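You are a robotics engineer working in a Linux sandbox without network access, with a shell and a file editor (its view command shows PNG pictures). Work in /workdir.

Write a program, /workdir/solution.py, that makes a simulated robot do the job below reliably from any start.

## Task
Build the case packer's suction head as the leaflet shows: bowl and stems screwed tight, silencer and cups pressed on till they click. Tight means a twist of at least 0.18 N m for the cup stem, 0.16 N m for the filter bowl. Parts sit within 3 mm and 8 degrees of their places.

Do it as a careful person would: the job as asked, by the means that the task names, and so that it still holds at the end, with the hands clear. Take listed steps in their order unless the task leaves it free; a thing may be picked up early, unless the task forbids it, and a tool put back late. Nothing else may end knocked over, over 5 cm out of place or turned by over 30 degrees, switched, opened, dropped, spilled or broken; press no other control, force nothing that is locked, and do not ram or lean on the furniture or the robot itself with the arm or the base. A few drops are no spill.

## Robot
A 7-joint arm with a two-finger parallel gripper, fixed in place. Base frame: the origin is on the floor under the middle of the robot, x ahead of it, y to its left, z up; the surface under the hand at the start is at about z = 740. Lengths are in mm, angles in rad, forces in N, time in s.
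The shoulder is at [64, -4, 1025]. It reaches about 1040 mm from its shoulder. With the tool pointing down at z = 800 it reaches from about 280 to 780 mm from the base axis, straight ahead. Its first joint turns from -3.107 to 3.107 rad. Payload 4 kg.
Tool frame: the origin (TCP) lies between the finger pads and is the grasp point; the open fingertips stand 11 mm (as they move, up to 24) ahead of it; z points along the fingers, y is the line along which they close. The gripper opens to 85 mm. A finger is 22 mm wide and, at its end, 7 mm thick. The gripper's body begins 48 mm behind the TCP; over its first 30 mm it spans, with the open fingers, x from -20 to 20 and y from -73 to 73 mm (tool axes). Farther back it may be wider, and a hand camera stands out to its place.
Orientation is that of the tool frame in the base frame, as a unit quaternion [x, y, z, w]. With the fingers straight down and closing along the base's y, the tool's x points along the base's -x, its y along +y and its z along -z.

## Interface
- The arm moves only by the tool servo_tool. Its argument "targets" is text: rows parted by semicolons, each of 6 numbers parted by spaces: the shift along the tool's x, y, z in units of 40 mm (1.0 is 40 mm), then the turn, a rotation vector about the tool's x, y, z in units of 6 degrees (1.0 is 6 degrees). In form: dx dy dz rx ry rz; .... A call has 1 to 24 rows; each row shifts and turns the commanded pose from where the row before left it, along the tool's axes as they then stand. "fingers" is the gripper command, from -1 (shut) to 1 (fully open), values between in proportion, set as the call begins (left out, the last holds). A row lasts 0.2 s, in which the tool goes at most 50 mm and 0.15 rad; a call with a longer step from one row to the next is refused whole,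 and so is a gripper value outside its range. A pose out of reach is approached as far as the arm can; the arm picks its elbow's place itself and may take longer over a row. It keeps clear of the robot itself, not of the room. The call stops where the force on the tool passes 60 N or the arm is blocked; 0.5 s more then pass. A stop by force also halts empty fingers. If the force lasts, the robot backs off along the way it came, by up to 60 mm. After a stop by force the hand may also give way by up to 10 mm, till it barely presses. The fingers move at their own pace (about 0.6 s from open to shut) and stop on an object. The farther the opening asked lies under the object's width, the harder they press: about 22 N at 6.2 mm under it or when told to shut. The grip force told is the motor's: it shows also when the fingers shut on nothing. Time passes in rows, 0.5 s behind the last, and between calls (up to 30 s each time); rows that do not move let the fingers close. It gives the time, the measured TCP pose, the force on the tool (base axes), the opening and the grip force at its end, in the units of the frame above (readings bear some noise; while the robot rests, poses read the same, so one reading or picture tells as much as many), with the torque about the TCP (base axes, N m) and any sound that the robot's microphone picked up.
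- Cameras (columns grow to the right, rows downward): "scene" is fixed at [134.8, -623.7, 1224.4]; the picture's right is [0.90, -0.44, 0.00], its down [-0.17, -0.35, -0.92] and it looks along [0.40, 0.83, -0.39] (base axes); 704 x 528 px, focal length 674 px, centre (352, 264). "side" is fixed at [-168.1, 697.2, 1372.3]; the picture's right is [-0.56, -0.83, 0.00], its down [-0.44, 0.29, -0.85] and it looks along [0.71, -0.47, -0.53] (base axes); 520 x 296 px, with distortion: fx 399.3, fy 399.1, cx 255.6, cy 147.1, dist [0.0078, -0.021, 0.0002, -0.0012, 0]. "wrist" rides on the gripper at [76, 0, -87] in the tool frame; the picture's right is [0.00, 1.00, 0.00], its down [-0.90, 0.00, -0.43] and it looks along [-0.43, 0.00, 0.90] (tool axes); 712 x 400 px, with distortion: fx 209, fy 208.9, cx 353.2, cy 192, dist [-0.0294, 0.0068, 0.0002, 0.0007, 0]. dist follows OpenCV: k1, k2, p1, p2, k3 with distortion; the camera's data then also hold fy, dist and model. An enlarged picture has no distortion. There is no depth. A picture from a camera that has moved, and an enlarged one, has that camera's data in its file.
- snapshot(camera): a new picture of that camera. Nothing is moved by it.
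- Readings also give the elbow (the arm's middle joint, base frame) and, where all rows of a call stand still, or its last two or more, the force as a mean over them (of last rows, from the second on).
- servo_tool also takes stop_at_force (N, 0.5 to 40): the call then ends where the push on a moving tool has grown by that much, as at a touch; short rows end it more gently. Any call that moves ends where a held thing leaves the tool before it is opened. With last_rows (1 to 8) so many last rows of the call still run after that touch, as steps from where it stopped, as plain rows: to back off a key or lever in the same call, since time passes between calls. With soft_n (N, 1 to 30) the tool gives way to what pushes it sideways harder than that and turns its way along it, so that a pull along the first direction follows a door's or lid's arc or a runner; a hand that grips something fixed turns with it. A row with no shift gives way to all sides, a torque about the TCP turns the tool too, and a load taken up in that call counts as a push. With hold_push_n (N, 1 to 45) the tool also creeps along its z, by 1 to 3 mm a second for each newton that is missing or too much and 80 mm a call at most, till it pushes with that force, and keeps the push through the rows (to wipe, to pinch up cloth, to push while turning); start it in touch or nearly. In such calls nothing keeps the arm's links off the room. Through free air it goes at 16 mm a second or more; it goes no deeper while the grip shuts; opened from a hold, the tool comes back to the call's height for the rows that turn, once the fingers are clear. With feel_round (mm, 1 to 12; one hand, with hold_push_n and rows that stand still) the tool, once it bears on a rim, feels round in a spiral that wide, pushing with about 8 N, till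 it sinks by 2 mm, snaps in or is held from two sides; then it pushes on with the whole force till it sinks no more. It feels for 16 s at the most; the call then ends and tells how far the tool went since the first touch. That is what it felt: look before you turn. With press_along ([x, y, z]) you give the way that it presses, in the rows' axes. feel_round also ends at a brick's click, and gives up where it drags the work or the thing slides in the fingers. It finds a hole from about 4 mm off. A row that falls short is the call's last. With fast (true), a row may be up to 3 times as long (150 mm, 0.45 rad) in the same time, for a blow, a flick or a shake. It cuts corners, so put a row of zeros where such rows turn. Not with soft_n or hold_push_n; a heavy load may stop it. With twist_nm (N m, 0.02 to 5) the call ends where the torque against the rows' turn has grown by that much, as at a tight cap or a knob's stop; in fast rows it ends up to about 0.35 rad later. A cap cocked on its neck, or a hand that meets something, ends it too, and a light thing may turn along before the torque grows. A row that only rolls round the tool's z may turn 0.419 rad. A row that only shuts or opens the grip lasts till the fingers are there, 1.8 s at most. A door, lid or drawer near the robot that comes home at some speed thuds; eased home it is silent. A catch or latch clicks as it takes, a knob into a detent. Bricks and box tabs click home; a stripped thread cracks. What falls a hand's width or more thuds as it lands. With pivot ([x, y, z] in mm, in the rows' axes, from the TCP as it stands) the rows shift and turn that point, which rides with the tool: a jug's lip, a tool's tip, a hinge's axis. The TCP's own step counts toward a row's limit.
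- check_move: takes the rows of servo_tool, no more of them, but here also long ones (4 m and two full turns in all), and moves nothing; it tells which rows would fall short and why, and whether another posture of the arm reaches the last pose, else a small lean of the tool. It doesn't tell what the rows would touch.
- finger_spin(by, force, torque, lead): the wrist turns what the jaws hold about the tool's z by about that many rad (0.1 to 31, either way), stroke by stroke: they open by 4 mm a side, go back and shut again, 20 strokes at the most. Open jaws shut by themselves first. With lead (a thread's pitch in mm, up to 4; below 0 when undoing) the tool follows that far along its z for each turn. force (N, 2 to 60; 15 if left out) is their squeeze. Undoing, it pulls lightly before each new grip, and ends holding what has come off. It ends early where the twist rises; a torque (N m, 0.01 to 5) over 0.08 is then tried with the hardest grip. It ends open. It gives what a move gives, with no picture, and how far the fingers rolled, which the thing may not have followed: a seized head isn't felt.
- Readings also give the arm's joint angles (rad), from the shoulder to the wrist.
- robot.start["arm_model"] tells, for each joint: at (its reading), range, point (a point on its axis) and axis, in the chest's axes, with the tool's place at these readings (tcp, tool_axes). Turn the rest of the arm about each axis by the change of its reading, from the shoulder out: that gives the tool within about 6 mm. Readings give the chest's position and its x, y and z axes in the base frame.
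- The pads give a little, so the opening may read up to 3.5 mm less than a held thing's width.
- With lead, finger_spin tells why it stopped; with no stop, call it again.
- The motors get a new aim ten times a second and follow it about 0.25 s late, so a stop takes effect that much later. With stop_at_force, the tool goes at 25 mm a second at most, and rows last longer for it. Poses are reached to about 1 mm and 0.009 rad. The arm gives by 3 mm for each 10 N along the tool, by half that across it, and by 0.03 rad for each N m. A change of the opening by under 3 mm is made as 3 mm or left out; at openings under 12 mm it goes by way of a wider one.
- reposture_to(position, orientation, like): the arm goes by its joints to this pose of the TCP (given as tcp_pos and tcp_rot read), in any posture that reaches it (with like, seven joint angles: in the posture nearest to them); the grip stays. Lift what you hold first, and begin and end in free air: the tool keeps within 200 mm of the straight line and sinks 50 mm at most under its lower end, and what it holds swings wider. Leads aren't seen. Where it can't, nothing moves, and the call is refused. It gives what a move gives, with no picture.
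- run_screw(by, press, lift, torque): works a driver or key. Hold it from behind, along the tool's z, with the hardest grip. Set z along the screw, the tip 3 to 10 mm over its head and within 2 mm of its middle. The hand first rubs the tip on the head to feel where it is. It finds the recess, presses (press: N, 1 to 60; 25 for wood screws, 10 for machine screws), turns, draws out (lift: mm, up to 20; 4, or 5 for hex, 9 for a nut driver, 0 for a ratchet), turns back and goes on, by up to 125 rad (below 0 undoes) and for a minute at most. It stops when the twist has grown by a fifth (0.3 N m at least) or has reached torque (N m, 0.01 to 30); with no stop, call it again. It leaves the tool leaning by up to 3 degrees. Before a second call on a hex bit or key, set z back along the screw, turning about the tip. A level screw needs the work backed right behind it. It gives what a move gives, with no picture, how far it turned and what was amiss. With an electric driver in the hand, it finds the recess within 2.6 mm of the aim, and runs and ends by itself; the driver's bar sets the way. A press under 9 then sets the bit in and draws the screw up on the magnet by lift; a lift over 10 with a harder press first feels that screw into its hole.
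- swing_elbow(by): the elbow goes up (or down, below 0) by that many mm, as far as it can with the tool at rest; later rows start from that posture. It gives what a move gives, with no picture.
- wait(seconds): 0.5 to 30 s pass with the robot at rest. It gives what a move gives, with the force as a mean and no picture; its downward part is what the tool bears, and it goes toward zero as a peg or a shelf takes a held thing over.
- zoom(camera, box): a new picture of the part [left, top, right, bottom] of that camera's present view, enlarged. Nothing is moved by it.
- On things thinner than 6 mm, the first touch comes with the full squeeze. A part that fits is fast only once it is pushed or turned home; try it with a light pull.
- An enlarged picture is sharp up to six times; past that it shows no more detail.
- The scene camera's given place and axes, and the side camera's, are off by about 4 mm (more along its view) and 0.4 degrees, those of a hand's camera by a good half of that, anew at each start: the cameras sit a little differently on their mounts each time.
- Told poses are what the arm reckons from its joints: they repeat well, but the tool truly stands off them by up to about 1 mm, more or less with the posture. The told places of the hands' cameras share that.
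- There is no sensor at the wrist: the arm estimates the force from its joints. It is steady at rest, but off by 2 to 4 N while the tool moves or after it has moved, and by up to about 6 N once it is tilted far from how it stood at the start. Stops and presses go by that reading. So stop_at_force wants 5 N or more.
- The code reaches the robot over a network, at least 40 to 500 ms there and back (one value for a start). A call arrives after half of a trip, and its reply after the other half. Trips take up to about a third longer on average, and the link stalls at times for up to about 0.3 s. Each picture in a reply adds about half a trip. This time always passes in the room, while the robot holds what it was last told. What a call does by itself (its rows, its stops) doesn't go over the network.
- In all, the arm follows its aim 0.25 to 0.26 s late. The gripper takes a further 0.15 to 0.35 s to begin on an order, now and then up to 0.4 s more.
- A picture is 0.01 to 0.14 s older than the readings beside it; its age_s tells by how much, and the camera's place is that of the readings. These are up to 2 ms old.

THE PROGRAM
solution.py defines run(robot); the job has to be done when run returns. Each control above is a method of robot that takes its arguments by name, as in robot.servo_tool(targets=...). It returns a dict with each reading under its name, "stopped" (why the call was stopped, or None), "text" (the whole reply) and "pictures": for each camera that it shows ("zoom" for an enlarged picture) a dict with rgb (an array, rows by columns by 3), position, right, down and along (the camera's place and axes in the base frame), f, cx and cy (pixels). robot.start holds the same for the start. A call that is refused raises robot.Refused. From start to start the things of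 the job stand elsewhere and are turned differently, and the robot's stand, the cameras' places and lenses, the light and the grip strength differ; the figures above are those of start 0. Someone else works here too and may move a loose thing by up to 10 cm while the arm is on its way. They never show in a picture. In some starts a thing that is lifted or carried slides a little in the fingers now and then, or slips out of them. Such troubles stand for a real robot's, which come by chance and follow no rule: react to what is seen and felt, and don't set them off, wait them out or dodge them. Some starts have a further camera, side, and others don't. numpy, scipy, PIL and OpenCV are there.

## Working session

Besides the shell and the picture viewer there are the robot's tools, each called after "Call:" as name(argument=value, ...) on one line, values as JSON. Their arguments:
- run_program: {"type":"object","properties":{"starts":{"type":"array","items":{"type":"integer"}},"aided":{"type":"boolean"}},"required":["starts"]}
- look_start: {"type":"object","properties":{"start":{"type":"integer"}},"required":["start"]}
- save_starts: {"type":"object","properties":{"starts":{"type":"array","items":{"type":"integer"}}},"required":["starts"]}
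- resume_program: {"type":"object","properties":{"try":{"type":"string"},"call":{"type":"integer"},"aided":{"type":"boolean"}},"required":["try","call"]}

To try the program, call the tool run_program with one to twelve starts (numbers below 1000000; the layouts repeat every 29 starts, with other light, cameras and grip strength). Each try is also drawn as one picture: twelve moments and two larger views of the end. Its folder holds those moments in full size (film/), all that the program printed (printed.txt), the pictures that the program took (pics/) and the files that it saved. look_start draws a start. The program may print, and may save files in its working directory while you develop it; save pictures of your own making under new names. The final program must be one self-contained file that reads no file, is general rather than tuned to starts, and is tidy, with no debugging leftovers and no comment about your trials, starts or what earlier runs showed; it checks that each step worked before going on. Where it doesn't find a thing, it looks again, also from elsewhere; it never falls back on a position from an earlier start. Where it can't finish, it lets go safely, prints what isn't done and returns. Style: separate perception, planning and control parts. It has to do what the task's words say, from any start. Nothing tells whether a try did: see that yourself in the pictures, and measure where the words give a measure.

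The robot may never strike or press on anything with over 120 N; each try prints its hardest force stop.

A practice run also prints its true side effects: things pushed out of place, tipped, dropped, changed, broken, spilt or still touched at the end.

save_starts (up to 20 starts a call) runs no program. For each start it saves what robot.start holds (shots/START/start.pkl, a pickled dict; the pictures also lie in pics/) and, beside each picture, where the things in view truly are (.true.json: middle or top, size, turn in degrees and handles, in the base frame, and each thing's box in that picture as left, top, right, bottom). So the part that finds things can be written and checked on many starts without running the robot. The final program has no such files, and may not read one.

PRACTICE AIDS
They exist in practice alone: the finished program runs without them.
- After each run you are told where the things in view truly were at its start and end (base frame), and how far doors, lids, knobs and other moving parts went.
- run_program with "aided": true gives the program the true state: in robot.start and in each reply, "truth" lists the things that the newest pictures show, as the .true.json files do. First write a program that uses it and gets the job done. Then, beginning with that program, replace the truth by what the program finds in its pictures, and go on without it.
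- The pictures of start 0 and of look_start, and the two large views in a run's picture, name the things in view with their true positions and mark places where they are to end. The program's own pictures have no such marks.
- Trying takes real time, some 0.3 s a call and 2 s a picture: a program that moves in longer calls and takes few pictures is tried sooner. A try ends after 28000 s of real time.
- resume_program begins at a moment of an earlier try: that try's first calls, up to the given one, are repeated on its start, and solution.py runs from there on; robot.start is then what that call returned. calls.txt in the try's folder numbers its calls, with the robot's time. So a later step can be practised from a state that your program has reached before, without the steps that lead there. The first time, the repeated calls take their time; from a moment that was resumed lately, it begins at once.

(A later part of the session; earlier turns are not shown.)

```bash
cd /workdir; cat dev/src/f_room.py dev/src/h_arm.py
```

```text
MAP_CELL = 4.0
MAP_X, MAP_Y = np.arange(160.0, 1160.0, MAP_CELL), np.arange(-920.0, 920.0, MAP_CELL)


def free_map(looks, z):
    """For cells at that height: 1 where a view sees the table through them, -1 where none does, 0 out of sight."""
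    cells = np.stack([*np.meshgrid(MAP_X, MAP_Y, indexing="ij"), np.full((len(MAP_X), len(MAP_Y)), z)], -1)
    free, seen = np.zeros(cells.shape[:2]), np.zeros(cells.shape[:2], bool)
    for view, colours in looks:
        pixels = view.project(cells)
        offset = cells - view.origin
        usable = in_sight(view, pixels, colours.hand) & (norm(offset[..., :2]) < -1.7 * offset[..., 2])
        free = np.maximum(free, usable * view.lookup(colours.table.astype(np.float32), pixels))
        seen |= usable
    return ((2 * free - 1) * seen).astype(np.float32)


def best_placement(image, template, yaws, allowed):
    """Where and how turned a template, a function of its own (x, y), matches a map best."""
    offsets = np.arange(-64, 65) * MAP_CELL
    grid = np.stack(np.meshgrid(offsets, offsets, indexing="ij"), -1)
    results = []
    for yaw in yaws:
        kernel = template(*np.moveaxis(grid @ rot_z(yaw)[:2, :2], -1, 0)).astype(np.float32)
        score = np.where(allowed, cv2.filter2D(image, -1, kernel, borderType=cv2.BORDER_CONSTANT), -np.inf)
        i, j = np.unravel_index(np.argmax(score), score.shape)
        results.append((score[i, j], yaw, np.array([MAP_X[i], MAP_Y[j]])))
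    return max(results, key=lambda result: result[0])


def weighed(inside, outside):
    return (outside / outside.sum() - inside / inside.sum()) / 2


def find_plate(looks):
    """The plate to a few mm, either way round, or None."""
    def template(x, y):
        beyond = np.maximum(np.abs(x) - PLATE_HALF[0], np.abs(y) - PLATE_HALF[1])
        return weighed((beyond < 0) & (beyond > -24), (beyond > 0) & (beyond < 24))

    within_reach = np.hypot(MAP_X[:, None], MAP_Y) < 850
    score, yaw, xy = best_placement(free_map(looks, PLATE_Z), template, np.radians(np.arange(0, 180, 3)), within_reach)
    return Plate(xy, yaw) if score > 0.6 else None


def find_leaflet(ground, plate):
    """The leaning board and its stand as boxes."""
    def template(x, y):
        beyond = np.maximum(-x, np.abs(y) - LEAFLET_HALF_WIDTH)
        return weighed((beyond < 0) & (x < 28), (beyond > 0) & (beyond < 28) & (x < 28))

    off_plate = np.hypot(MAP_X[:, None] - plate.xy[0], MAP_Y - plate.xy[1])
    score, yaw, xy = best_placement(ground, template, np.radians(np.arange(-50, 51, 1.5)),
                                    (off_plate > 100) & (off_plate < 450))
    if score < 0.5:
        return []
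    foot, lean = np.array([*xy, TABLE_Z]), rot_z(yaw) @ rot_y(LEAFLET_LEAN)
    half = np.array([30.0, LEAFLET_HALF_WIDTH + 4, LEAFLET_HEIGHT / np.cos(LEAFLET_LEAN) / 2])
    return [Box(foot + lean @ (half * (1, 0, 1) - (3, 0, 0)), lean, half),
            Box.level(xy + 110 * heading(yaw)[:2], yaw, (110, half[1]), TABLE_Z, TABLE_Z + 12),
            Box.level(xy + 150 * heading(yaw)[:2], yaw, (70, half[1]), TABLE_Z, TABLE_Z + 160)]


def find_clutter(ground, known):
    """Boxes round whatever else is large and stands on the table, and the table's outline."""
    top = cv2.morphologyEx((ground > 0.5).astype(np.uint8), cv2.MORPH_OPEN, np.ones((7, 7), np.uint8))
    _, labels, stats, _ = cv2.connectedComponentsWithStats(top)
    hull = cv2.convexHull(cv2.findNonZero((labels == 1 + np.argmax(stats[1:, 4])).astype(np.uint8)))
    taken = cv2.morphologyEx((ground < 0.5).astype(np.uint8), cv2.MORPH_CLOSE, np.ones((5, 5), np.uint8))
    over_table = cv2.dilate(cv2.fillConvexPoly(np.zeros_like(top), hull, 1), np.ones((19, 19), np.uint8))
    taken &= over_table & (ground != 0)
    cells = np.stack([*np.meshgrid(MAP_X, MAP_Y, indexing="ij"), np.full(ground.shape, TABLE_Z + 5)], -1)
    for box in known:
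        taken &= box.distance(cells) > 45
    bulk = cv2.morphologyEx(taken, cv2.MORPH_OPEN, np.ones((19, 19), np.uint8), borderValue=0)
    count, labels = cv2.connectedComponents(bulk)
    boxes = []
    for label in range(1, count):
        region = (cv2.dilate((labels == label).astype(np.uint8), np.ones((17, 17), np.uint8)) & taken) > 0
        xy, size, degrees = cv2.minAreaRect(cells[region][:, :2].astype(np.float32))
        boxes.append(Box.level(xy, np.radians(degrees), np.divide(size, 2) + 5, TABLE_Z, TABLE_Z + 100))
    return boxes, np.ascontiguousarray(cells[hull[:, 0, 1], hull[:, 0, 0], :2], np.float32)


def plate_outline(plate, view, fittings):
    """Points and tangents of the fittings and of the plate's edges that stand against the table."""
    pieces = [outline(fitting, view)[:2] for fitting in fittings]
    eye = rot_z(-plate.yaw) @ (view.origin - plate.point((0.0, 0.0)))
    for axis in (0, 1):
        for side in (-1, 1):
            if side * eye[axis] < PLATE_HALF[axis]:
                edge = np.full((70, 3), -0.6)
                edge[:, axis] = side * PLATE_HALF[axis]
                edge[:, 1 - axis] = np.linspace(-1, 1, 70) * (PLATE_HALF[1 - axis] - 4)
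                pieces.append((plate.point((0.0, 0.0)) + edge @ rot_z(plate.yaw).T,
                               np.tile(rot_z(plate.yaw)[:, 1 - axis], (70, 1))))
    return (np.vstack(column) for column in zip(*pieces))


def adjust_plate(views, plate, fittings, reaches, mount=None, covered=()):
    """Fits the plate to the edges in the views and, if a mount is given, the camera's mount too.

    Returns the plate, the mount and the share of the plate's outline that lies on edges.
    """
    edges = [Edges(view) for view in views]
    hidden = [view.hidden(covered, 2.5) for view in views]
    state = np.r_[np.zeros(3), np.zeros(6) if mount is None else mount]
    stiffness = np.r_[0.05, 0.05, 0.05, np.full(6, 0.1 if mount is not None else 1e3)]
    base = plate.point((0.0, 0.0))

    def placed(points, x):
        return base + np.array([x[0], x[1], 0.0]) + (points - base) @ rot_z(x[2] / 100).T

    def current(x):
        if mount is not None:
            for view in views:
                view.remount(x[3:])
        return Plate(plate.xy + x[:2], plate.yaw + x[2] / 100)

    def misses(x):
        current(x)
        return np.concatenate([dot(view.project(placed(points, x)) - targets, normals) * weights
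                               for view, points, targets, normals, weights in marks])

    for reach in reaches:
        now, marks = current(state), []
        bare = [f for f in now.fittings if f.kind in fittings and reach < 2.5]
        for view, finder, mask in zip(views, edges, hidden):
            points, tangents = plate_outline(now, view, bare)
            pixels, normals = image_normals(view, points, tangents)
            keep = in_sight(view, pixels, mask)
            if keep.sum() >= 20:
                scale = view.scale(points[keep].mean(0))
                offsets, strength = finder.nearest(pixels[keep], normals[keep], max(reach * scale, 1.5))
                unmoved = base + (points[keep] - now.point((0.0, 0.0))) @ rot_z(state[2] / 100)
                marks.append((view, unmoved, pixels[keep] + offsets[:, None] * normals[keep], normals[keep],
                              (0.01 + strength ** 2) / scale))
        if not marks:
            return plate, mount, 0.0
        state = least_squares(lambda x: np.r_[misses(x), stiffness * x], state, loss="soft_l1", f_scale=0.1).x
    weights = np.concatenate([mark[4] * mark[0].scale(base) for mark in marks])
    return current(state), state[3:], np.mean((weights > 0.16) & (np.abs(misses(state)) < 0.5 * weights))


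def collar_end_first(views, plate):
    """The plate turned so that its collar is where the views show one."""
    def match(candidate):
        collar = Part.standing(COLLAR, candidate.point(POST))
        return sum(fit_resting(view, collar, 2.0, view.hidden()).match for view in views)

    return max((plate, Plate(plate.xy, plate.yaw + np.pi)), key=match)


def site_offset(view, room, below, held):
    """How far a view shows the parts at a site to be from where they are thought to be."""
    last = below[-1]
    if last.kind in (STEM, STRAINER):
        stem = next(part for part in below if part.kind is STEM)
        fit = fit_resting(view, stem, 2.5, view.hidden([held] + below[below.index(stem) + 1:], 1.0))
        offset, match = fit.part.middle - stem.middle, fit.match
    else:
        plate, _, match = adjust_plate([view], room.plate, (STUD, COLLAR, PIN), (1.6, 1.0, 0.6),
                                       covered=[held] + room.mounted)
        site = rot_z(-room.plate.yaw) @ (last.foot - room.plate.point((0.0, 0.0)))
        offset = plate.point(site[:2]) - room.plate.point(site[:2])
    return offset if match > 0.5 and norm(offset) < 2.8 else STILL


# ======================================================================================
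# Control
# ======================================================================================


class Setback(Exception):
    """A step did not work out, but may be tried again."""


class OutOfReach(Setback):
    """The arm did not get to a pose."""


class Failure(Exception):
    """The job can't go on."""


class Arm:
    """Moves the arm and the fingers and takes pictures."""

    ROW_SHIFT, ROW_TURN, ROW_ROLL, ROWS_PER_CALL = 48.0, 0.146, 0.4, 24

    def __init__(self, robot):
        self.robot = robot
        self.mount = np.zeros(6)
        self.sounds = []
        self.holding = False
        self.read(robot.start)
        wide = View(robot.start["pictures"]["wrist"], self.pose, self.opening)
        self.lens, self.picture_size = wide.K, wide.size
        self.camera_axes = self.R.T @ wide.axes
        self.camera_bias = wide.origin - self.p - self.R @ CAMERA_IN_TOOL

    def read(self, reply):
        self.p, self.R = np.array(reply["tcp_pos"], float), Rotation.from_quat(reply["tcp_rot"]).as_matrix()
        self.opening, self.squeeze = float(reply["grip_width"]), float(reply["grasp_force"])
        self.joints = np.array(reply["joint angles"], float)

    def call(self, tool, **arguments):
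        try:
            reply = getattr(self.robot, tool)(**arguments)
        except self.robot.Refused as refusal:
            raise OutOfReach(str(refusal)) from refusal
        if "tcp_pos" in reply:
            self.read(reply)
        if reply.get("heard"):
            self.sounds.append(str(reply["heard"]))
        return reply

    @property
    def pose(self):
        yaw = np.arctan2(-self.R[0, 1], self.R[1, 1])
        return Pose(self.p, yaw, np.arctan2(self.R[:, 2] @ heading(yaw), -self.R[2, 2]))

    @property
    def latched(self):
        """Whether a push fit has been heard to click home, and not to come off since."""
        heard = " ".join(self.sounds)
        return heard.rfind("snap") > heard.rfind("pop")

    @property
    def grips(self):
        """Whether the fingers press on something."""
        return self.opening > 5.0 and self.squeeze > 0.7

    def miss(self, pose):
        """How far the tool is from the pose, in mm and in rad."""
        return norm(pose.p - self.p), Rotation.from_matrix(self.R.T @ pose.R).magnitude()

    def run_rows(self, rows, **options):
        """Runs rows of shifts (mm) and turns (rad); returns why it stopped early, if it did."""
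        units = np.repeat([40.0, np.radians(6)], 3)
        for first in range(0, len(rows), self.ROWS_PER_CALL):
            text = "; ".join(" ".join(f"{value:.5f}" for value in row / units)
                             for row in rows[first:first + self.ROWS_PER_CALL])
            stopped = self.call("servo_tool", targets=text, **options)["stopped"]
            if self.holding and ("left the tool" in (stopped or "") or self.opening < 5.0):
                raise Setback("the part slipped in the fingers")
            if stopped:
                return stopped
        return None

    def follow(self, poses, step=ROW_SHIFT, **options):
        p, R, rows = self.p, self.R, []
        for pose in poses:
            shift, turn = pose.p - p, Rotation.from_matrix(R.T @ pose.R).as_rotvec()
            if norm(shift) > 0.5 or norm(turn) > 0.005 or pose is poses[-1]:
                count = int(max(norm(shift) / step, norm(turn) / self.ROW_TURN)) + 1
                rows += [np.r_[shift @ R @ rot(turn * i / count), turn] / count for i in range(count)]
                p, R = pose.p, pose.R
        return self.run_rows(rows, **options)

    def travel(self, route, tolerance=3.0, **options):
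        """Follows the route through free air and corrects what is left at its end."""
        goal = route[-1]
        stopped = self.follow(route, **options)
        for _ in range(2):
            distance, angle = self.miss(goal)
            if distance > 20 or angle > 0.15 or (distance < tolerance and angle < 0.01 + 0.005 * tolerance):
                break
            stopped = self.follow([goal], stop_at_force=10.0)
        distance, angle = self.miss(goal)
        if distance > tolerance + 2.5 or angle > 0.06:
            raise OutOfReach(stopped or "the arm did not get to a pose")

    def feel_along(self, poses, force=6.0, step=1.6):
        """Creeps through the poses; tells whether it touched something on the way."""
        return self.follow(poses, step, stop_at_force=force) is not None

    def creep(self, poses):
        """Goes through the poses at a pace that stops at a touch; tells whether it got to the last."""
        return any(not self.feel_along(way, force=8.0, step=5.0) or self.miss(poses[-1])[0] < 2.0
                   for way in (poses, poses[-1:]))

    def grip(self, opening):
        self.run_rows([np.zeros(6)], fingers=finger_command(opening))

    def grip_lightly(self, opening):
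        """Closes on a soft thing; the fingers may overshoot, and it takes a moment to spring back."""
        for _ in range(3):
            self.grip(opening)
            self.wait(2.0)
            if self.grips and self.opening > opening - 0.7:
                return
            self.grip(opening + 9)
            self.wait(1.0)
        self.grip(opening)
        self.wait(2.0)

    def release(self, opening):
        self.holding = False
        self.grip(opening)

    def press(self, force, seconds, **options):
        """Pushes along the fingers with that force."""
        self.run_rows([np.zeros(6)] * round(seconds / 0.2), hold_push_n=force, **options)

    def spin(self, pitch, torque):
        """Screws in for a while; tells whether the twist stopped it."""
        self.holding = False
        stopped = self.call("finger_spin", by=31.0, force=20, torque=torque, lead=pitch)["stopped"] or ""
        return "rose to the torque" in stopped or "turns too hard" in stopped

    def unwind(self, yaw):
        """Rolls the open hand back to that yaw, the way that keeps the last joint off its limits."""
        roll = self.joints[6] + wrap(roll_of(self.pose) - self.joints[6]) - roll_of(replace(self.pose, yaw=yaw))
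        count = int(abs(roll) / self.ROW_ROLL) + 1
        self.run_rows([np.r_[np.zeros(5), roll / count]] * count)

    def untwist(self):
        """Puts the elbow back up where the wrist's joints have wound toward their limits."""
        pose = self.pose
        wanted = joints_for(pose)
        if wanted is not None and np.abs(self.joints - wanted).max() > 0.5:
            self.call("reposture_to", position=pose.p.tolist(), like=np.clip(wanted, -3.0, 3.0).tolist(),
                      orientation=Rotation.from_matrix(pose.R).as_quat().tolist())

    def wait(self, seconds):
        self.call("wait", seconds=seconds)

    def view(self, picture):
        """The picture as a view; its camera also tells where the tool has settled since the last move."""
        position = np.array(picture["position"], float) - self.camera_bias
        self.R = np.stack([picture[axis] for axis in ("right", "down", "along")], 1) @ self.camera_axes.T
        self.p = position - self.R @ CAMERA_IN_TOOL
        return View({**picture, "position": position}, self.pose, self.opening, self.mount)

    def look(self):
        return self.view(self.call("snapshot", camera="wrist")["pictures"]["wrist"])

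    def look_at(self, points):
        """An enlarged view that takes in the points."""
        local = ((points - self.p) @ self.R - CAMERA_IN_TOOL) @ self.camera_axes
        pixels = local[:, :2] / np.maximum(local[:, 2:], 10.0) * self.lens[0, 0] + self.lens[:2, 2]
        low, high = np.clip(pixels.min(0), 0, self.picture_size), np.clip(pixels.max(0), 0, self.picture_size)
        half = self.picture_size / 2 * np.clip(((high - low + 8) / self.picture_size).max(), 1 / 6, 0.98)
        centre = np.clip((low + high) / 2, half, self.picture_size - half)
        box = [int(round(value)) for value in (*(centre - half), *(centre + half))]
        return self.view(self.call("zoom", camera="wrist", box=box)["pictures"]["zoom"])


def finger_command(opening):
    return float(np.clip(2 * opening / WIDE_OPEN - 1, -1, 1))
```

```bash
cd /workdir; cat dev/src/g_plan.py
```

```text
# ======================================================================================
# Planning
# ======================================================================================


@dataclass(frozen=True)
class Handling:
    """How a kind of part is gripped."""
    width: float        # the opening that the fingers read on it
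    height: float       # where on the standing part the pads bear
    overlap: float      # how far the fingertips reach past that place
    lying_height: float  # the same on the lying part
    give: float = 4.5   # how much less than that width they may read


HANDLING = {
    ELEMENT: Handling(23.4, 29.0, 9.0, 20.0),
    BOWL: Handling(45.2, 25.0, 11.0, 24.0),
    SILENCER: Handling(18.0, 25.0, 9.0, 20.0),
    RING: Handling(23.5, 6.0, 4.5, 4.0),
    STEM: Handling(25.6, 14.0, 8.5, 15.0),
    STRAINER: Handling(12.0, 15.5, 5.0, 10.0),
    CUP: Handling(38.0, 33.0, 9.0, 27.0, give=15.0),
}
LIGHT_GRIP = 36.0   # the opening that holds a cup and leaves it round enough to go on its stem
TIP_CLEARANCE = 1.5
MOVE = 4.0      # the cost of setting a part down and taking it anew
LEAN_RANGE = np.radians([-62, 42])
MAX_ROLL = 1.75


@lru_cache(maxsize=None)
def hand_points(opening):
    return np.vstack([box.surface(6.0 if box.half[0] < 12 else 10.0) for box in finger_boxes(opening)]
                     + [box.surface(17.0) for box in BODY_BOXES])


def wrist_of(pose):
    return pose.p - WRIST_TO_TCP * pose.R[:, 2] - SHOULDER


def easy_yaw(point):
    """The yaw that leaves the last joint in the middle of its range: the camera on the far side."""
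    return np.pi + np.arctan2(point[1] - SHOULDER[1], point[0] - SHOULDER[0])


def roll_of(pose):
    return wrap(pose.yaw - easy_yaw(SHOULDER + wrist_of(pose)))


def joints_for(pose):
    """The joint angles with the elbow straight up, or None out of the arm's range."""
    wrist = wrist_of(pose)
    cosine = (wrist @ wrist - UPPER_ARM ** 2 - FOREARM ** 2) / (2 * UPPER_ARM * FOREARM)
    if abs(cosine) > 1:
        return None
    base, elbow = np.arctan2(wrist[1], wrist[0]), np.arccos(cosine)
    shoulder = (np.arctan2(norm(wrist[:2]), wrist[2])
                - np.arctan2(FOREARM * np.sin(elbow), UPPER_ARM + FOREARM * cosine))
    hand = (rot_z(base) @ rot_y(shoulder + elbow)).T @ pose.R @ rot_z(np.pi)
    swivel, bend = -np.arctan2(hand[1, 2], hand[0, 2]), np.arccos(np.clip(hand[2, 2], -1, 1))
    roll = -np.arctan2(hand[2, 1], -hand[2, 0])
    if abs(swivel) > np.pi / 2:
        swivel, bend, roll = wrap(swivel + np.pi), -bend, wrap(roll + np.pi)
    return np.array([base, shoulder, 0.0, elbow, swivel, bend, roll])


def reachable(pose):
    joints = joints_for(pose)
    return (WRIST_RANGE[0] < norm(wrist_of(pose)) < WRIST_RANGE[1] and abs(roll_of(pose)) < MAX_ROLL
            and abs(joints[5]) < WRIST_BEND_LIMIT and abs(joints[6]) < 2.6)


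def strain(pose):
    """A cost that grows as the arm nears being stretched or folded."""
    distance = norm(wrist_of(pose))
    return float(ramp(distance, WRIST_RANGE[1] - 35, WRIST_RANGE[1]) + ramp(-distance, -WRIST_RANGE[0] - 25, -WRIST_RANGE[0]))


class Room:
    """What the robot knows of the table and the things on it."""

    def __init__(self, plate, furniture, table):
        self.plate, self.furniture, self.table = plate, furniture, table
        self.loose, self.mounted = [], []

    @property
    def fixed(self):
        return self.plate.boxes + self.plate.fittings + self.furniture + self.mounted

    def on_table(self, point, margin):
        return cv2.pointPolygonTest(self.table, (float(point[0]), float(point[1])), True) > margin

    def add(self, part):
        self.remove(part)
        self.loose.insert(0, part)

    def remove(self, part):
        self.loose = [other for other in self.loose if norm(other.middle - part.middle) > 6]

    def in_front_of(self, part, eye):
        """The known things that may hide some of a loose part from there."""
        support = self.support(part)
        upright = [thing for thing in self.plate.fittings + self.mounted
                   if not support or norm((thing.middle - eye)[:2]) < norm((part.middle - eye)[:2])]
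        return [thing for thing in [self.plate.slab] + upright if thing not in support]

    def at_site(self, point):
        """The fittings and mounted parts that stand at that place, from the lowest up."""
        return [part for part in self.plate.fittings + self.mounted if norm((part.foot - point)[:2]) < 5]

    def support(self, part):
        """What a loose part rests on, other than the table."""
        return [self.plate.slab] + self.at_site(part.middle) if part.bottom > PLATE_Z - 10 else []

    def gap(self, points, without=(), enough=25.0):
        """The least distance from the points to anything but the table, at most `enough`."""
        points = points[np.argsort(points[:, 2])]
        low, high = points.min(0), points.max(0)
        for thing in self.fixed + self.loose:
            extent = (np.abs(thing.R) @ thing.half if isinstance(thing, Box)
                      else np.abs(thing.axis) * thing.kind.length / 2 + thing.kind.radius)
            reach = extent + max(enough, 0.0)
            if (thing.middle + reach > low).all() and (thing.middle - reach < high).all() and thing not in without:
                near = points[:np.searchsorted(points[:, 2], thing.middle[2] + reach[2]) + 1]
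                enough = min(enough, thing.distance(near).min())
        return enough

    def hand_gap(self, pose, opening, held=None, without=(), enough=25.0):
        """The room left round the hand and what it holds (given in the tool's frame)."""
        points = hand_points(round(opening))
        behind_pads = points[points[:, 2] < fingertip(opening) - 30]
        enough = min(enough, pose.p[2] + (behind_pads @ pose.R[2]).min() - TABLE_Z)
        if held is not None:
            points = np.vstack([points, held.circles(held.kind.profile, 12).reshape(-1, 3)])
        return self.gap(pose.p + points @ pose.R.T, without, enough)


@dataclass
class Pick:
    """A way to take a part.

    `lean` is the tool's tilt that sets it down as wanted, `slack` how much wider than the part the
    fingers open, `aside` how far they stand off its middle.
    """
    part: Part
    yaw: float
    tilt: float
    lean: float
    endwise: bool = False
    slack: float = 16.0
    aside: float = 0.0

    @property
    def width(self):
        return self.part.kind.length if self.endwise else HANDLING[self.part.kind].width

    @property
    def opening(self):
        return min((self.part.kind.length if self.endwise else 2 * self.part.kind.radius) + self.slack, WIDE_OPEN)

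    @property
    def ready_to_mount(self):
        return self.part.upright and self.tilt == 0.0 and self.aside == 0.0

    @cached_property
    def grasp(self):
        """The pose at which the pads cover the place to hold while their low corner stays clear."""
        part, how = self.part, HANDLING[self.part.kind]
        sin, cos = abs(np.sin(self.tilt)), np.cos(self.tilt)
        if part.lies:
            height, overlap = part.kind.length / 2 if self.endwise else how.lying_height, 7.0
        else:
            height, overlap = how.height if part.upright else part.kind.length / 2, how.overlap
        spare = part.at(height)[2] - part.bottom - TIP_CLEARANCE
        share = min(1.0, spare / (overlap * cos + PAD_HALF * sin))
        overlap, inset = share * overlap, share * PAD_HALF
        if part.lies and self.lean != self.tilt:
            height = max(height, overlap * sin + (2 * PAD_HALF - inset) * cos + 2.0)
        x, _, z = Pose(STILL, self.yaw, self.tilt).R.T
        return Pose(part.at(height) - (fingertip(self.width) - overlap) * z
                    + np.sign(self.tilt) * (inset - PAD_HALF) * x + self.aside * heading(self.yaw), self.yaw, self.tilt)

    @cached_property
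    def standoff(self):
        """The pose from which the camera sees the whole part beyond the fingertips."""
        grasp = self.grasp
        held = self.part.into(grasp)
        nearest = held.circles(held.kind.profile, 12)[..., 2].min()
        return grasp.backed(fingertip(self.opening) - nearest + 16.0)


def pick_options(part):
    """All ways to take the part, each with a cost for the moves that it leaves to be done."""
    def moves_only(cost, pick):
        asides = (0.0, 7.0, -7.0) if abs(pick.tilt) < 0.45 else (0.0,)
        return [(cost + abs(pick.tilt) + 0.2 * abs(aside), replace(pick, aside=aside)) for aside in asides]

    tilts = np.radians([0, 12, -12, 24, -24, 32, -36, 40, -45, -54, -61])
    options = []
    if part.lies:
        for way in [part] + ([replace(part, axis=-part.axis)] if part.kind.reversible else []):
            for sign, yaw in ((1, way.yaw), (-1, way.yaw + np.pi)):
                for tilt in tilts:
                    lean = tilt + sign * (np.pi / 2 - np.arcsin(way.axis[2]))
                    options.append((MOVE + abs(tilt) + abs(lean) ** 2 - 1.2, Pick(way, yaw, tilt, lean)))
                    options += moves_only(2 * MOVE, Pick(way, yaw, tilt, tilt))
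                    if not part.kind.soft:
                        options += moves_only(2 * MOVE + 1, Pick(way, yaw + np.pi / 2, tilt, tilt, endwise=True))
                    options += [(2 * MOVE + 1 + abs(tilt) + 4 * abs(skew),
                                 Pick(way, yaw + skew, tilt, tilt, slack=16 + 45 * abs(skew)))
                                for skew in (0.22, -0.22, 0.44, -0.44)]
    else:
        for yaw in easy_yaw(part.middle) + np.radians(np.arange(-105, 106, 15)):
            options += [(0.0, Pick(part, yaw, 0.0, 0.0))] if part.upright else []
            for tilt in tilts:
                options += moves_only(MOVE if part.upright else 3 * MOVE, Pick(part, yaw, tilt, tilt))
                if tilt and not part.upright:
                    lean = tilt - np.sign(tilt) * (np.pi / 2 + lying_rise(part.kind))
                    options.append((2 * MOVE, Pick(part, yaw, tilt, lean)))
    return [(cost, pick) for cost, pick in options if LEAN_RANGE[0] < pick.lean < LEAN_RANGE[1]]


def lying_rise(kind):
    return np.arcsin(Part.lying(kind, (0.0, 0.0), 0.0, 0.0).axis[2])


def cheapest(options, price):
    """The option with the least sum of its own cost and its price, which is never below zero."""
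    best, best_total = None, np.inf
    for cost, option in sorted(options, key=lambda entry: entry[0]):
        if cost >= best_total:
            break
        total = cost + price(option)
        if total < best_total:
            best, best_total = option, total
    return best, best_total


def crowding(gap, ample, least):
    """The price of passing things this closely."""
    return np.inf if gap < least else 7.0 * (max(ample - gap, 0.0) / ample) ** 2


def plan_pick(room, part, shunned=(), dearest=np.inf, ignoring=()):
    """The best way to take the part, and its cost; shunned are poses that the arm failed to reach."""
    def price(pick):
        grasp, standoff, held = pick.grasp, pick.standoff, pick.part.into(pick.grasp)
        gap = 9.0
        for pose, carried in ((grasp, None), (standoff, held), (grasp.backed(15.0), None),
                              (standoff.shifted(20 * UP), held), (standoff.shifted(45 * UP), held)):
            gap = room.hand_gap(pose, pick.opening, carried, [part, *room.support(part), *ignoring], gap)
            if gap < 0.5:
                break
        return crowding(gap, 9.0, 0.5)

    options = []
    for cost, pick in pick_options(part):
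        if cost < dearest and reachable(pick.grasp) and reachable(pick.standoff) and not is_among(pick.grasp, shunned):
            cost += 0.3 * abs(roll_of(pick.grasp)) + strain(pick.grasp)
            options += [(cost, pick), (cost + 0.8, replace(pick, slack=pick.slack - 8))]
    return cheapest(options, price)


def plan_fetch(room, parts, hand, shunned):
    """The best way to take one of the parts, else a neighbour that is in the way; those on the plate go first."""
    def best(candidates):
        plans = [plan_pick(room, part, shunned) for part in candidates]
        plans = [(cost + norm(pick.part.middle - hand.p) / 1000 - 20 * bool(room.support(pick.part)), pick)
                 for pick, cost in plans if pick]
        return min(plans, key=lambda plan: plan[0])[1] if plans else None

    return best(parts) or best(other for part in parts for other in room.loose
                               if other is not part and norm(other.middle - part.middle) < 110
                               and plan_pick(room, part, shunned, ignoring=[other])[0])


def is_among(pose, others):
    return any(abs(wrap(pose.yaw - other.yaw)) < 0.2 and abs(pose.tilt - other.tilt) < 0.1
               and norm((pose.p - other.p)[:2]) < 70 for other in others)


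def plan_set_down(room, held, width, lean, start, shunned=()):
    """The pose that rests the held part on a free spot where it is easy to take again."""
    def price(pose):
        gap = 20.0
        for step, opening in ((pose, width + 14), (pose.shifted(35 * UP), width), (pose.backed(50.0), width + 14)):
            gap = room.hand_gap(step, opening, enough=gap)
        resting = held.out_of(pose)
        if gap < 4.0 or resting.upright:
            return crowding(gap, 20.0, 4.0)
        moves_left = 1 if resting.lies else 2
        return crowding(gap, 20.0, 4.0) + plan_pick(room, resting, shunned, (moves_left + 0.9) * MOVE)[1] - moves_left * MOVE

    options = []
    for radius in np.arange(380.0, 700.0, 35.0):
        for azimuth in np.radians(np.arange(-54, 55, 4.5)):
            spot = radius * heading(azimuth) + (TABLE_Z + 15) * UP
            free = room.gap(np.array([spot, spot + 25 * UP]), enough=110.0)
            if free < 45 or not room.on_table(spot, 90):
                continue
            for roll in (0.0, 0.55, -0.55, 1.1, -1.1, 1.6, -1.6):
                pose = Pose(spot, easy_yaw(spot) + roll, lean)
                resting = held.out_of(pose)
                pose = pose.shifted(np.r_[(spot - resting.middle)[:2], TABLE_Z - resting.bottom])
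                if all(map(reachable, (pose, pose.shifted(60 * UP), pose.backed(50.0)))) and not is_among(pose, shunned):
                    way = norm(spot - start.p) + norm(spot[:2] - room.plate.xy)
                    options.append((way / 400 + (110 - free) / 25 + 0.6 * abs(roll) + 2 * strain(pose), pose))
    return cheapest(options, price)[0]


def plan_mount(room, seated, held, opening):
    """The pose, straight from above, that puts the held part where it is to sit."""
    def price(pose):
        return crowding(room.hand_gap(pose, opening, without=room.support(seated), enough=10.0), 10.0, -3.0)

    options = []
    for roll in np.radians(np.arange(-90, 91, 15)):
        pose = Pose(seated.foot, easy_yaw(seated.foot) + roll)
        pose = pose.shifted(seated.foot - held.out_of(pose).foot)
        if reachable(pose) and reachable(pose.shifted(60 * UP)):
            options.append((0.5 * abs(roll), pose))
    return cheapest(options, price)[0]


def plan_nudge(room, part, yaw):
    """A pick round a part on its site, crosswise to that yaw and as wide as there is room for; or None."""
    picks = [Pick(part, yaw + turn, 0.0, 0.0, slack=slack) for slack in (44, 28, 14) for turn in (np.pi / 2, -np.pi / 2)]
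    return next((pick for pick in picks if reachable(pick.grasp) and reachable(pick.grasp.shifted(60 * UP))
                 and room.hand_gap(pick.grasp, pick.opening, without=room.support(part)) > 2.0), None)


def sweep(start, goal):
    """Poses a row apart that swing the wrist round the arm's base from start to goal."""
    def polar(pose):
        wrist = wrist_of(pose)
        return np.array([norm(wrist[:2]), np.arctan2(wrist[1], wrist[0]), pose.p[2], roll_of(pose), pose.tilt])

    def pose_at(share):
        radius, azimuth, z, roll, tilt = first + share * (last - first)
        pose = Pose(SHOULDER + radius * heading(azimuth), np.pi + azimuth + roll, tilt)
        return pose.shifted(WRIST_TO_TCP * pose.R[:, 2]).at_height(z)

    first, last = polar(start), polar(goal)
    rough = [pose_at(share) for share in np.linspace(0, 1, 9)]
    count = 8 * max(max(norm(b.p - a.p) / 45, np.hypot(b.yaw - a.yaw, b.tilt - a.tilt) / 0.135)
                    for a, b in zip(rough, rough[1:]))
    return [pose_at(share) for share in np.linspace(0, 1, int(count) + 2)[1:]]


def plan_route(room, start, goal, opening, held=None):
    """Up, across and down to the goal, no higher than it takes to pass over everything."""
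    best_gap, best = -np.inf, None
    lowest = max(start.p[2], goal.p[2])
    for z in [lowest] + [z for z in np.arange(800.0, 1020.0, 30.0) if z > lowest + 10]:
        ends = [pose if pose.p[2] > 960 and z == lowest else within_reach(pose.at_height(z)) for pose in (start, goal)]
        routes = [sweep(*ends)]
        if z > 900:
            middle = routes[0][len(routes[0]) // 2]
            drawn_in = within_reach(middle, 420.0)
            routes.append(sweep(ends[0], drawn_in) + sweep(drawn_in, ends[1]))
        for across_way in routes:
            gap = 22.0
            if norm((goal.p - start.p)[:2]) > 12 or abs(wrap(goal.yaw - start.yaw)) + abs(goal.tilt - start.tilt) > 0.1:
                for pose in across_way[:-1] or across_way:
                    gap = room.hand_gap(pose, opening, held, enough=gap)
                    if held is not None:
                        gap = min(gap, held.out_of(pose).bottom - TABLE_Z)
                    if gap <= best_gap:
                        break
            if gap > best_gap:
                best_gap, best = gap, [ends[0]] + across_way + [goal]
            if best_gap >= 22.0:
                return best
    return best


def within_reach(pose, limit=WRIST_RANGE[1] + 3):
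    """The pose, moved toward or away from the arm's base if the wrist would be out of range."""
    wrist = wrist_of(pose)
    low, high = (np.sqrt(max(distance ** 2 - wrist[2] ** 2, 0.0)) for distance in (WRIST_RANGE[0] - 6, limit))
    radius = norm(wrist[:2])
    return pose.shifted((np.clip(radius, low, high) / radius - 1) * wrist * (1, 1, 0))


def camera_at(position, yaw, tilt=0.0):
    """The tool pose that puts the camera there."""
    pose = Pose(np.asarray(position, float), yaw, tilt)
    return pose.shifted(-pose.R @ CAMERA_IN_TOOL)


def survey_poses(start, staggered=False):
    """Two arcs of views over the table, beginning on the side where the hand is."""
    side = 1.0 if start.p[1] > 0 else -1.0
    arcs = (((430.0, -8, (62, 31, 0, -31, -62)), (725.0, -27, (-50, -30, -10, 10, 30, 50))) if not staggered else
            ((420.0, 6, (48, 16, -16, -48)), (600.0, -10, (-60, -40, -20, 0, 20, 40, 60)),
             (760.0, -32, (40, 20, 0, -20, -40))))
    spots = [(radius * heading(side * np.radians(azimuth)) + 1090 * UP, np.radians(tilt))
             for radius, tilt, azimuths in arcs for azimuth in azimuths]
    return [within_reach(camera_at(spot, easy_yaw(spot), tilt)) for spot, tilt in spots]


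def calibration_poses(plate):
    """Views of the plate from two heights and all round, the camera always over the plate."""
    poses = []
    for roll, height in ((-90, 235), (-45, 160), (0, 235), (45, 160), (90, 235)):
        yaw = easy_yaw(plate.point((0.0, 0.0))) + np.radians(roll)
        behind = -0.45 * PLATE_HALF * heading(yaw - plate.yaw)[:2]
        poses.append(within_reach(camera_at(plate.point(behind, height), yaw)))
    return poses


def plan_looks(room, point):
    """Poses for wide views of a place from two sides."""
    poses = []
    for roll in (0.55, -0.55):
        options = []
        for height in (270.0, 320.0):
            for tilt in np.radians([-10, -22, -34]):
                for back in (0.0, 70.0, 140.0):
                    yaw = easy_yaw(point) + roll
                    spot = np.array([*point[:2], TABLE_Z + height]) + (back - 30) * heading(yaw)
                    pose = camera_at(spot, yaw, tilt)
                    if reachable(pose):
                        options.append((height / 100 + abs(tilt + back / 300 + 0.15) * 3 + back / 70, pose))
        best = cheapest(options, lambda pose: crowding(room.hand_gap(pose, WIDE_OPEN), 25.0, 15.0))[0]
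        poses += [best] if best else []
    return poses


def settled(part):
    """How a part that is let go on the table will rest."""
    if part.lies:
        return Part.lying(part.kind, part.middle, part.yaw, TABLE_Z)
    return Part(part.kind, np.r_[part.middle[:2], TABLE_Z + part.kind.length / 2], UP if part.upright else -UP)


def centred(held, endwise):
    """The part, in the tool's frame, after the closing pads have centred and squared it."""
    axis = np.array([0.0, np.sign(held.axis[1]), 0.0]) if endwise else unit(held.axis * (1, 0, 1))
    return Part(held.kind, held.middle * (1, 0, 1), axis)


def squared_up(held, lean):
    """The lean nearest to the given one at which the held part would rest as it is let go."""
    pose = Pose(STILL, 0.0, lean)
    now = held.out_of(pose)
    if abs(now.axis[1]) > 0.7:
        return lean
    wanted = settled(now).axis
    return float(np.clip(lean + wrap(np.arctan2(wanted[2], wanted[0]) - np.arctan2(now.axis[2], now.axis[0])),
                         *LEAN_RANGE))


def adapted(room, pick, seen):
    """The pick for the part as a close look shows it, or None if it has to be planned anew."""
    if seen.axis @ pick.part.axis < 0.9:
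        return None
    pick = replace(pick, part=seen, yaw=pick.yaw + (wrap(seen.yaw - pick.part.yaw) if seen.lies else 0.0))
    return pick if room.hand_gap(pick.grasp, pick.opening, without=room.support(seen)) >= 0.5 else None
```

```bash
cd /workdir; cat dev/src/i_job.py
```

```text
# ======================================================================================
# The job
# ======================================================================================


@dataclass(frozen=True)
class Step:
    """One part to be mounted. Heights are those of its foot over the plate."""
    kind: Kind
    site: tuple
    entry: float        # where it first can meet what takes it
    rest: float         # where it comes to rest by itself
    seat: float         # where it ends
    pitch: float = 0.0  # of its thread
    clicks: bool = False

    @property
    def play(self):
        """How far over its resting height the part still counts as being on."""
        return max(2.0, 0.3 * (self.entry - self.rest))


STEPS = ([Step(ELEMENT, POST, 20.0, 0.0, 0.0),
          Step(BOWL, POST, 8.0, 6.5, 0.6, pitch=2.0),
          Step(SILENCER, NIPPLE, 20.0, 6.5, 6.0, clicks=True)]
         + [Step(RING, stud, 18.0, 0.0, 0.0) for stud in STUDS]
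         + [Step(STEM, stud, 18.0, 14.3, 8.0, pitch=1.5) for stud in STUDS]
         + [Step(STRAINER, stud, 58.0, 49.8, 49.8) for stud in STUDS]
         + [Step(CUP, stud, 58.0, 45.7, 44.5, clicks=True) for stud in STUDS])
TIGHTENING_TORQUES = (0.3, 0.3, 0.3, 0.3, 0.25, 0.25)
PRESSING_FORCES = (12.0, 22.0, 33.0)
TRIES_PER_STEP = 8


class Job:
    def __init__(self, robot):
        self.arm = Arm(robot)
        self.room = None
        self.held = None            # the part in the hand, in the tool's frame
        self.site_error = STILL     # where the present site was last seen, against the plate's model
        self.shunned = []
        self.done = []

    # ---- getting to know the table ---------------------------------------------------

    def survey(self):
        """Finds the plate, the furniture and the parts, and calibrates the camera on the plate."""
        looks = []
        for staggered in (False, True):
            for pose in survey_poses(self.arm.pose, staggered):
                self.arm.follow(sweep(self.arm.pose, pose), fingers=1.0)
                view = self.arm.look()
                looks.append((view, Colours(view)))
            plate = find_plate(looks)
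            if plate:
                ground = free_map(looks, TABLE_Z)
                leaflet = find_leaflet(ground, plate)
                clutter, table = find_clutter(ground, plate.boxes + leaflet)
                self.room = Room(plate, leaflet + clutter, table)
                if self.calibrate():
                    for view, _ in looks:
                        view.remount(self.arm.mount)
                    return self.update_parts(looks)
        raise Setback("the plate was not found")

    def view_plate(self, poses):
        views = []
        for pose in poses:
            self.travel(pose, tolerance=10.0, opening=WIDE_OPEN)
            views.append(self.arm.look_at(self.room.plate.slab.corners(14.0)))
        return views

    def calibrate(self):
        """Refines the plate's place and the camera's mount together; tells whether they fit."""
        views = self.view_plate(calibration_poses(self.room.plate))
        plate, mount, _ = adjust_plate(views, self.room.plate, (), (9, 6, 3, 1.5), self.arm.mount)
        plate = collar_end_first(views, plate)
        plate, mount, match = adjust_plate(views, plate, (STUD, COLLAR, PIN), (1.2, 0.8, 0.6), mount)
        if match > 0.5:
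            self.room.plate, self.arm.mount = plate, mount
        return match > 0.5

    def update_parts(self, looks):
        self.room.loose = loose_parts(looks, self.room)

    def look_from(self, poses):
        looks = []
        for pose in poses:
            self.travel(pose, tolerance=10.0, opening=WIDE_OPEN)
            view = self.arm.look()
            looks.append((view, Colours(view)))
        self.update_parts(looks)

    def look_around(self, point):
        self.look_from(plan_looks(self.room, point))

    def search_plate(self, kind):
        """Looks for a part that has fallen on the plate."""
        part = find_on_plate(self.view_plate(calibration_poses(self.room.plate)[::2]), self.room, kind)
        if part:
            self.room.add(part)

    def missing(self, kind):
        """How many more parts of that kind are needed than are known to lie about."""
        return kind.count - sum(thing.kind is kind for thing in self.done + self.room.loose)

    def choose(self, kind):
        """The easiest part of that kind and the way to take it; searches the table if there is none."""
        wanted = kind.count - sum(step.kind is kind for step in self.done)
        searches = [lambda: self.look_from(survey_poses(self.arm.pose)), lambda: self.search_plate(kind),
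                    lambda: self.look_from(survey_poses(self.arm.pose, staggered=True))]
        while True:
            parts = [part for part in self.room.loose if part.kind is kind]
            for candidates in (parts[:wanted], parts[wanted:]):
                pick = plan_fetch(self.room, candidates, self.arm.pose, self.shunned)
                if pick:
                    return pick
            if not searches:
                raise Failure(f"no {kind.name} was found within reach")
            searches.pop(0)()

    # ---- moving parts about ----------------------------------------------------------

    def travel(self, goal, tolerance=3.0, opening=None):
        arm = self.arm
        options = {} if opening is None else {"fingers": finger_command(opening)}
        for last_try in (False, True):
            route = plan_route(self.room, arm.pose, goal, max(opening or 0.0, arm.opening), self.held)
            try:
                return arm.travel(route, tolerance, **options)
            except OutOfReach:
                if last_try:
                    self.shunned.append(goal)
                    raise
                arm.follow([within_reach(arm.pose.at_height(max(arm.p[2], 960.0)), 660.0)])
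                arm.untwist()

    def fetch(self, kind):
        """Ends with a part of that kind upright in the hand, taken straight from above."""
        for _ in range(8):
            pick = self.close_in(self.choose(kind))
            if pick is None:
                continue
            steady = self.take(pick)
            if steady and pick.part.kind is kind and pick.ready_to_mount:
                return
            self.set_down(pick.lean)
        raise Setback(f"no {kind.name} could be taken")

    def close_in(self, pick):
        """Brings the hand before the part and looks; returns the pick for the part as it is, if that will do."""
        room, part = self.room, pick.part
        self.travel(pick.standoff, opening=pick.opening)
        view = self.arm.look_at(part.bounds(11.0))
        seen = find_resting(view, part, view.hidden(room.in_front_of(part, view.origin), 1.5))
        room.remove(part)
        if seen is None:
            self.look_around(part.middle)
            if any(norm(other.middle - part.middle) < 6 for other in room.loose):
                self.shunned.append(pick.grasp)
            return None
        pick = adapted(room, pick, seen)
        if pick is None:
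            room.add(seen)
        return pick

    def reach(self, pick):
        """Puts the open fingers round the part."""
        arm, grasp = self.arm, pick.grasp
        way_in = (grasp.p - arm.p) @ grasp.R[:, 2]
        if not arm.creep([grasp.backed(way_in - 3), grasp]):
            arm.follow([pick.standoff], 25.0)
            self.shunned.append(grasp)
            raise Setback("the fingers met something")

    def grasp(self, pick, lightly=False):
        """Closes the fingers on the part."""
        arm = self.arm
        self.reach(pick)
        if lightly:
            arm.grip_lightly(LIGHT_GRIP)
        else:
            arm.grip(0.0)
        if not (arm.grips and -HANDLING[pick.part.kind].give < arm.opening - pick.width < 3.0):
            arm.release(pick.opening)
            arm.follow([pick.standoff], 25.0)
            raise Setback(f"the fingers did not close on the {pick.part.kind.name}")
        self.held, arm.holding = centred(pick.part.into(arm.pose), pick.endwise), True

    def take(self, pick):
        """Grips the part and lifts it; tells whether it sits in the fingers as it was gripped."""
        self.grasp(pick, lightly=pick.part.kind.soft and pick.ready_to_mount)
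        self.arm.follow([pick.standoff], 25.0)
        return self.measure_held()

    def measure_held(self, view=None):
        """Updates how the part sits in the fingers; tells whether it has stayed in place."""
        view = view or self.arm.look_at(self.held.out_of(self.arm.pose).bounds(10.0))
        part, moved = fit_held(view, self.held.out_of(view.pose))
        self.held = part.into(view.pose)
        return not moved

    def set_down(self, lean):
        """Rests the held part on a free spot of the table and lets go."""
        arm = self.arm
        if self.held.kind.soft:
            arm.grip(0.0)
        for _ in range(2):
            lean = squared_up(self.held, lean)
            pose = plan_set_down(self.room, self.held, arm.opening, lean, arm.pose, self.shunned)
            if pose is None:
                raise Setback("there is no free spot on the table")
            self.travel(pose.shifted(30 * UP))
            if self.measure_held() or abs(squared_up(self.held, lean) - lean) < 0.05:
                break
        pose = pose.shifted((TABLE_Z - self.held.out_of(pose).bottom) * UP)
        arm.holding = False
        if arm.creep([pose.shifted(8 * UP)]):
            arm.feel_along([pose.shifted(-18 * UP)], step=1.2)
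        self.let_go()

    def let_go(self):
        """Opens the fingers on a part that rests and draws them clear of it."""
        arm, held = self.arm, self.held
        self.held = None
        self.room.add(settled(held.out_of(arm.pose)))
        arm.release(max(arm.opening, 2 * held.kind.radius) + 12)
        arm.follow([arm.pose.backed(fingertip(arm.opening) - held.bounds(0.0)[:, 2].min() + 12)], 25.0)

    # ---- mounting --------------------------------------------------------------------

    def mount(self, step):
        """Takes a part to its place and makes it fast."""
        self.fetch(step.kind)
        pose = self.align(step)
        if step.kind.soft:
            self.slip_on(step, pose)
            if not self.finish(step, nudges=4):
                raise Setback(f"the {step.kind.name} did not go on")
        else:
            self.insert(step, pose)
            self.fasten(step)

    def fasten(self, step):
        if step.pitch:
            self.screw(step)
        elif step.clicks:
            self.click(step)
        self.confirm(step)

    def seated(self, step):
        return Part.standing(step.kind, self.room.plate.point(step.site, step.seat))

    def top_of_site(self, step):
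        """The height over the plate of the highest thing at the step's site."""
        return max(part.top[2] for part in self.room.at_site(self.seated(step).foot)) - PLATE_Z

    def mounting_pose(self, step, held):
        pose = plan_mount(self.room, self.seated(step), held, 2 * step.kind.radius + 10)
        if pose is None:
            raise Failure(f"the {step.kind.name}'s place is out of reach")
        return pose

    def align(self, step):
        """Holds the part over its place, measures both and returns the tool's pose for the seated part."""
        arm, room, seated = self.arm, self.room, self.seated(step)
        pose, below = self.mounting_pose(step, self.held), room.at_site(seated.foot)
        self.travel(pose.shifted((self.top_of_site(step) + 2 * step.kind.radius + 16 - step.seat) * UP))
        view = arm.look_at(np.vstack([self.held.out_of(arm.pose).bounds(6.0)] + [part.bounds(14.0) for part in below]))
        if not self.measure_held(view):
            raise Setback(f"the {step.kind.name} has moved in the fingers")
        self.site_error = site_offset(view, room, below, self.held.out_of(view.pose))
        return pose.shifted(seated.foot + self.site_error - self.held.out_of(pose).foot)

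    def foot_height(self):
        return self.held.out_of(self.arm.pose).foot[2] - PLATE_Z

    def lower(self, step, pose, to):
        """Lowers the held part onto its site till it meets something or its foot is at that height."""
        def at(height):
            return pose.shifted((height - step.seat) * UP)

        top = self.top_of_site(step)
        if self.arm.creep([at(top + 16), at(top + 8)]):
            self.arm.feel_along([at(top + 5), at(to)])

    def give_up_site(self, step):
        """Lifts the held part off its site again."""
        arm = self.arm
        arm.follow([arm.pose.shifted(max(self.top_of_site(step) + 15 - self.foot_height(), 10.0) * UP)], 4.0)
        return Setback(f"the {step.kind.name} did not go home")

    def insert(self, step, pose):
        """Lowers the held part until it rests where it should."""
        def is_on():
            return self.foot_height() < step.rest + step.play

        arm = self.arm
        self.lower(step, pose, step.rest - 2.0)
        if not is_on() and self.foot_height() < self.top_of_site(step) + 3:
            arm.press(8.0, 1.0, feel_round=3.0)
            if not is_on():
                arm.feel_along([arm.pose.at_height(pose.p[2] + step.rest - 2.0 - step.seat)])
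        if not is_on():
            raise self.give_up_site(step)

    def slip_on(self, step, pose):
        """Sets a lightly held part on what takes it, the fingers sliding along it if it sticks, and lets it sink."""
        self.arm.holding = False
        self.lower(step, pose, step.rest)
        if self.foot_height() > step.entry + 1.5:
            self.arm.holding = True
            raise self.give_up_site(step)
        self.held = None
        self.arm.release(2 * step.kind.radius + 3)
        self.arm.wait(1.0)

    def screw(self, step):
        """Turns the part until the twist has risen to the torque."""
        arm, yaw = self.arm, self.arm.pose.yaw
        self.held = None
        tight = any(arm.spin(step.pitch, torque) for torque in TIGHTENING_TORQUES)
        arm.unwind(yaw)
        if not tight:
            raise Setback(f"the {step.kind.name} did not come tight")

    def click(self, step):
        """Presses the part on until it clicks."""
        arm = self.arm
        for force in PRESSING_FORCES:
            if not arm.latched:
                arm.press(force, 1.6, soft_n=2.0)
        if not arm.latched:
            if step.kind.soft:
                arm.grip(LIGHT_GRIP - 2)
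            raise self.give_up_site(step)

    def examine(self, step, rise):
        """The step's part as it stands on its site, up to `rise` over its seat; None if it is not there."""
        seated = self.seated(step).shifted(self.site_error)
        view = self.arm.look_at(np.vstack([seated.bounds(8.0), seated.shifted(rise * UP).bounds(8.0)]))
        fit = fit_on_site(view, seated, rise, view.hidden(margin=1.5))
        return fit.part if fit.match > GOOD_MATCH and norm((fit.part.middle - seated.middle)[:2]) < 4.5 else None

    def is_down(self, step, part):
        return part is not None and part.foot[2] - PLATE_Z < step.seat + (2.0 if step.pitch else 4.0)

    def confirm(self, step):
        """Lets go, draws back and looks whether the part sits at its place."""
        arm = self.arm
        self.held = None
        arm.release(2 * step.kind.radius + 9)
        arm.follow([arm.pose.at_height(self.seated(step).top[2] + 45)], 25.0)
        if not self.is_down(step, self.examine(step, 8.0)):
            raise Setback(f"the {step.kind.name} is not at its place")

    # ---- going on with a part that has been let go -----------------------------------

    def revisit(self, step, nudges):
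        """Looks at the step's site with the empty hand; returns the part that stands there, if any."""
        seated, rise = self.seated(step), self.top_of_site(step) - step.seat
        pose = self.mounting_pose(step, seated.into(Pick(seated, 0.0, 0.0, 0.0).grasp))
        self.travel(pose.at_height(seated.top[2] + rise + 45), opening=2 * step.kind.radius + 20)
        part = self.examine(step, rise)
        while nudges and not self.is_on(step, part) and self.nudge(step):
            part, nudges = self.examine(step, rise), nudges - 1
        return part

    def is_on(self, step, part):
        return part is not None and part.foot[2] - PLATE_Z < step.rest + step.play

    def nudge(self, step):
        """Closes the fingers loosely round the site from another side, which rights a part that hangs there crooked."""
        arm = self.arm
        resting = self.seated(step).shifted(self.site_error + (step.rest - step.seat) * UP)
        pick = plan_nudge(self.room, resting, arm.pose.yaw)
        if pick is None:
            return False
        above = pick.grasp.at_height(arm.p[2])
        self.travel(above, opening=pick.opening)
        if arm.creep([pick.grasp]):
            arm.grip(2 * step.kind.radius + 1.5)
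            arm.wait(0.5)
            arm.grip(2 * step.kind.radius + 20)
        arm.follow([above], 25.0)
        return True

    def finish(self, step, nudges):
        """Makes fast what stands on the step's site; tells whether the right part was there."""
        part = self.revisit(step, nudges)
        if not self.is_on(step, part):
            if part is not None:
                self.room.add(part)
            return False
        if step.pitch or (step.clicks and not self.arm.latched):
            seated = self.seated(step).shifted(self.site_error)
            resting = seated.shifted((part.foot[2] - seated.foot[2]) * UP)
            self.grasp(Pick(resting, self.arm.pose.yaw, 0.0, 0.0, slack=14.0))
            self.fasten(step)
        return True

    def resume(self, step):
        """After a setback: empties the hand, finds out where the part is and goes on from there."""
        arm, room, place = self.arm, self.room, self.arm.p
        arm.wait(2.0)
        lost = not (arm.holding and arm.grips)
        if lost:
            self.held, arm.holding = None, False
        else:
            self.set_down(0.0)
        at_plate, at_site = room.plate.covers(place, 60.0), norm((place - self.seated(step).foot)[:2]) < 25
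        if at_plate and self.finish(step, nudges=2 if lost and at_site else 0):
            return
        if lost:
            self.look_around(place)
            if at_plate and self.missing(step.kind) > 0:
                self.search_plate(step.kind)
        self.mount(step)

    # ---- the whole job ---------------------------------------------------------------

    def work_through(self, step):
        self.arm.sounds.clear()
        self.site_error = STILL
        for attempt in [self.mount] + [self.resume] * (TRIES_PER_STEP - 1):
            try:
                attempt(step)
            except Setback as setback:
                print(f"Setback: {setback}.")
            else:
                self.room.mounted.append(self.seated(step))
                self.done.append(step)
                return
        raise Failure(f"the {step.kind.name} could not be mounted")

    def run(self):
        try:
            self.survey()
            for step in STEPS:
                self.work_through(step)
        except (Setback, Failure) as reason:
            print(f"Stopped: {reason}.")
        self.withdraw()
        undone = [step.kind.name for step in STEPS[len(self.done):]]
        print("Not mounted: " + ", ".join(undone) + "." if undone else "The suction head is built.")

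    def withdraw(self):
        """Puts down what is held and takes the hand away."""
        try:
            if self.arm.holding and self.arm.grips:
                self.set_down(0.0)
            self.arm.holding = False
            self.arm.follow([self.arm.pose.at_height(max(self.arm.p[2], 940.0))])
            self.arm.follow([within_reach(self.arm.pose.at_height(1000.0), 560.0)])
        except Setback as setback:
            print(f"While withdrawing: {setback}.")


def run(robot):
    Job(robot).run()
```

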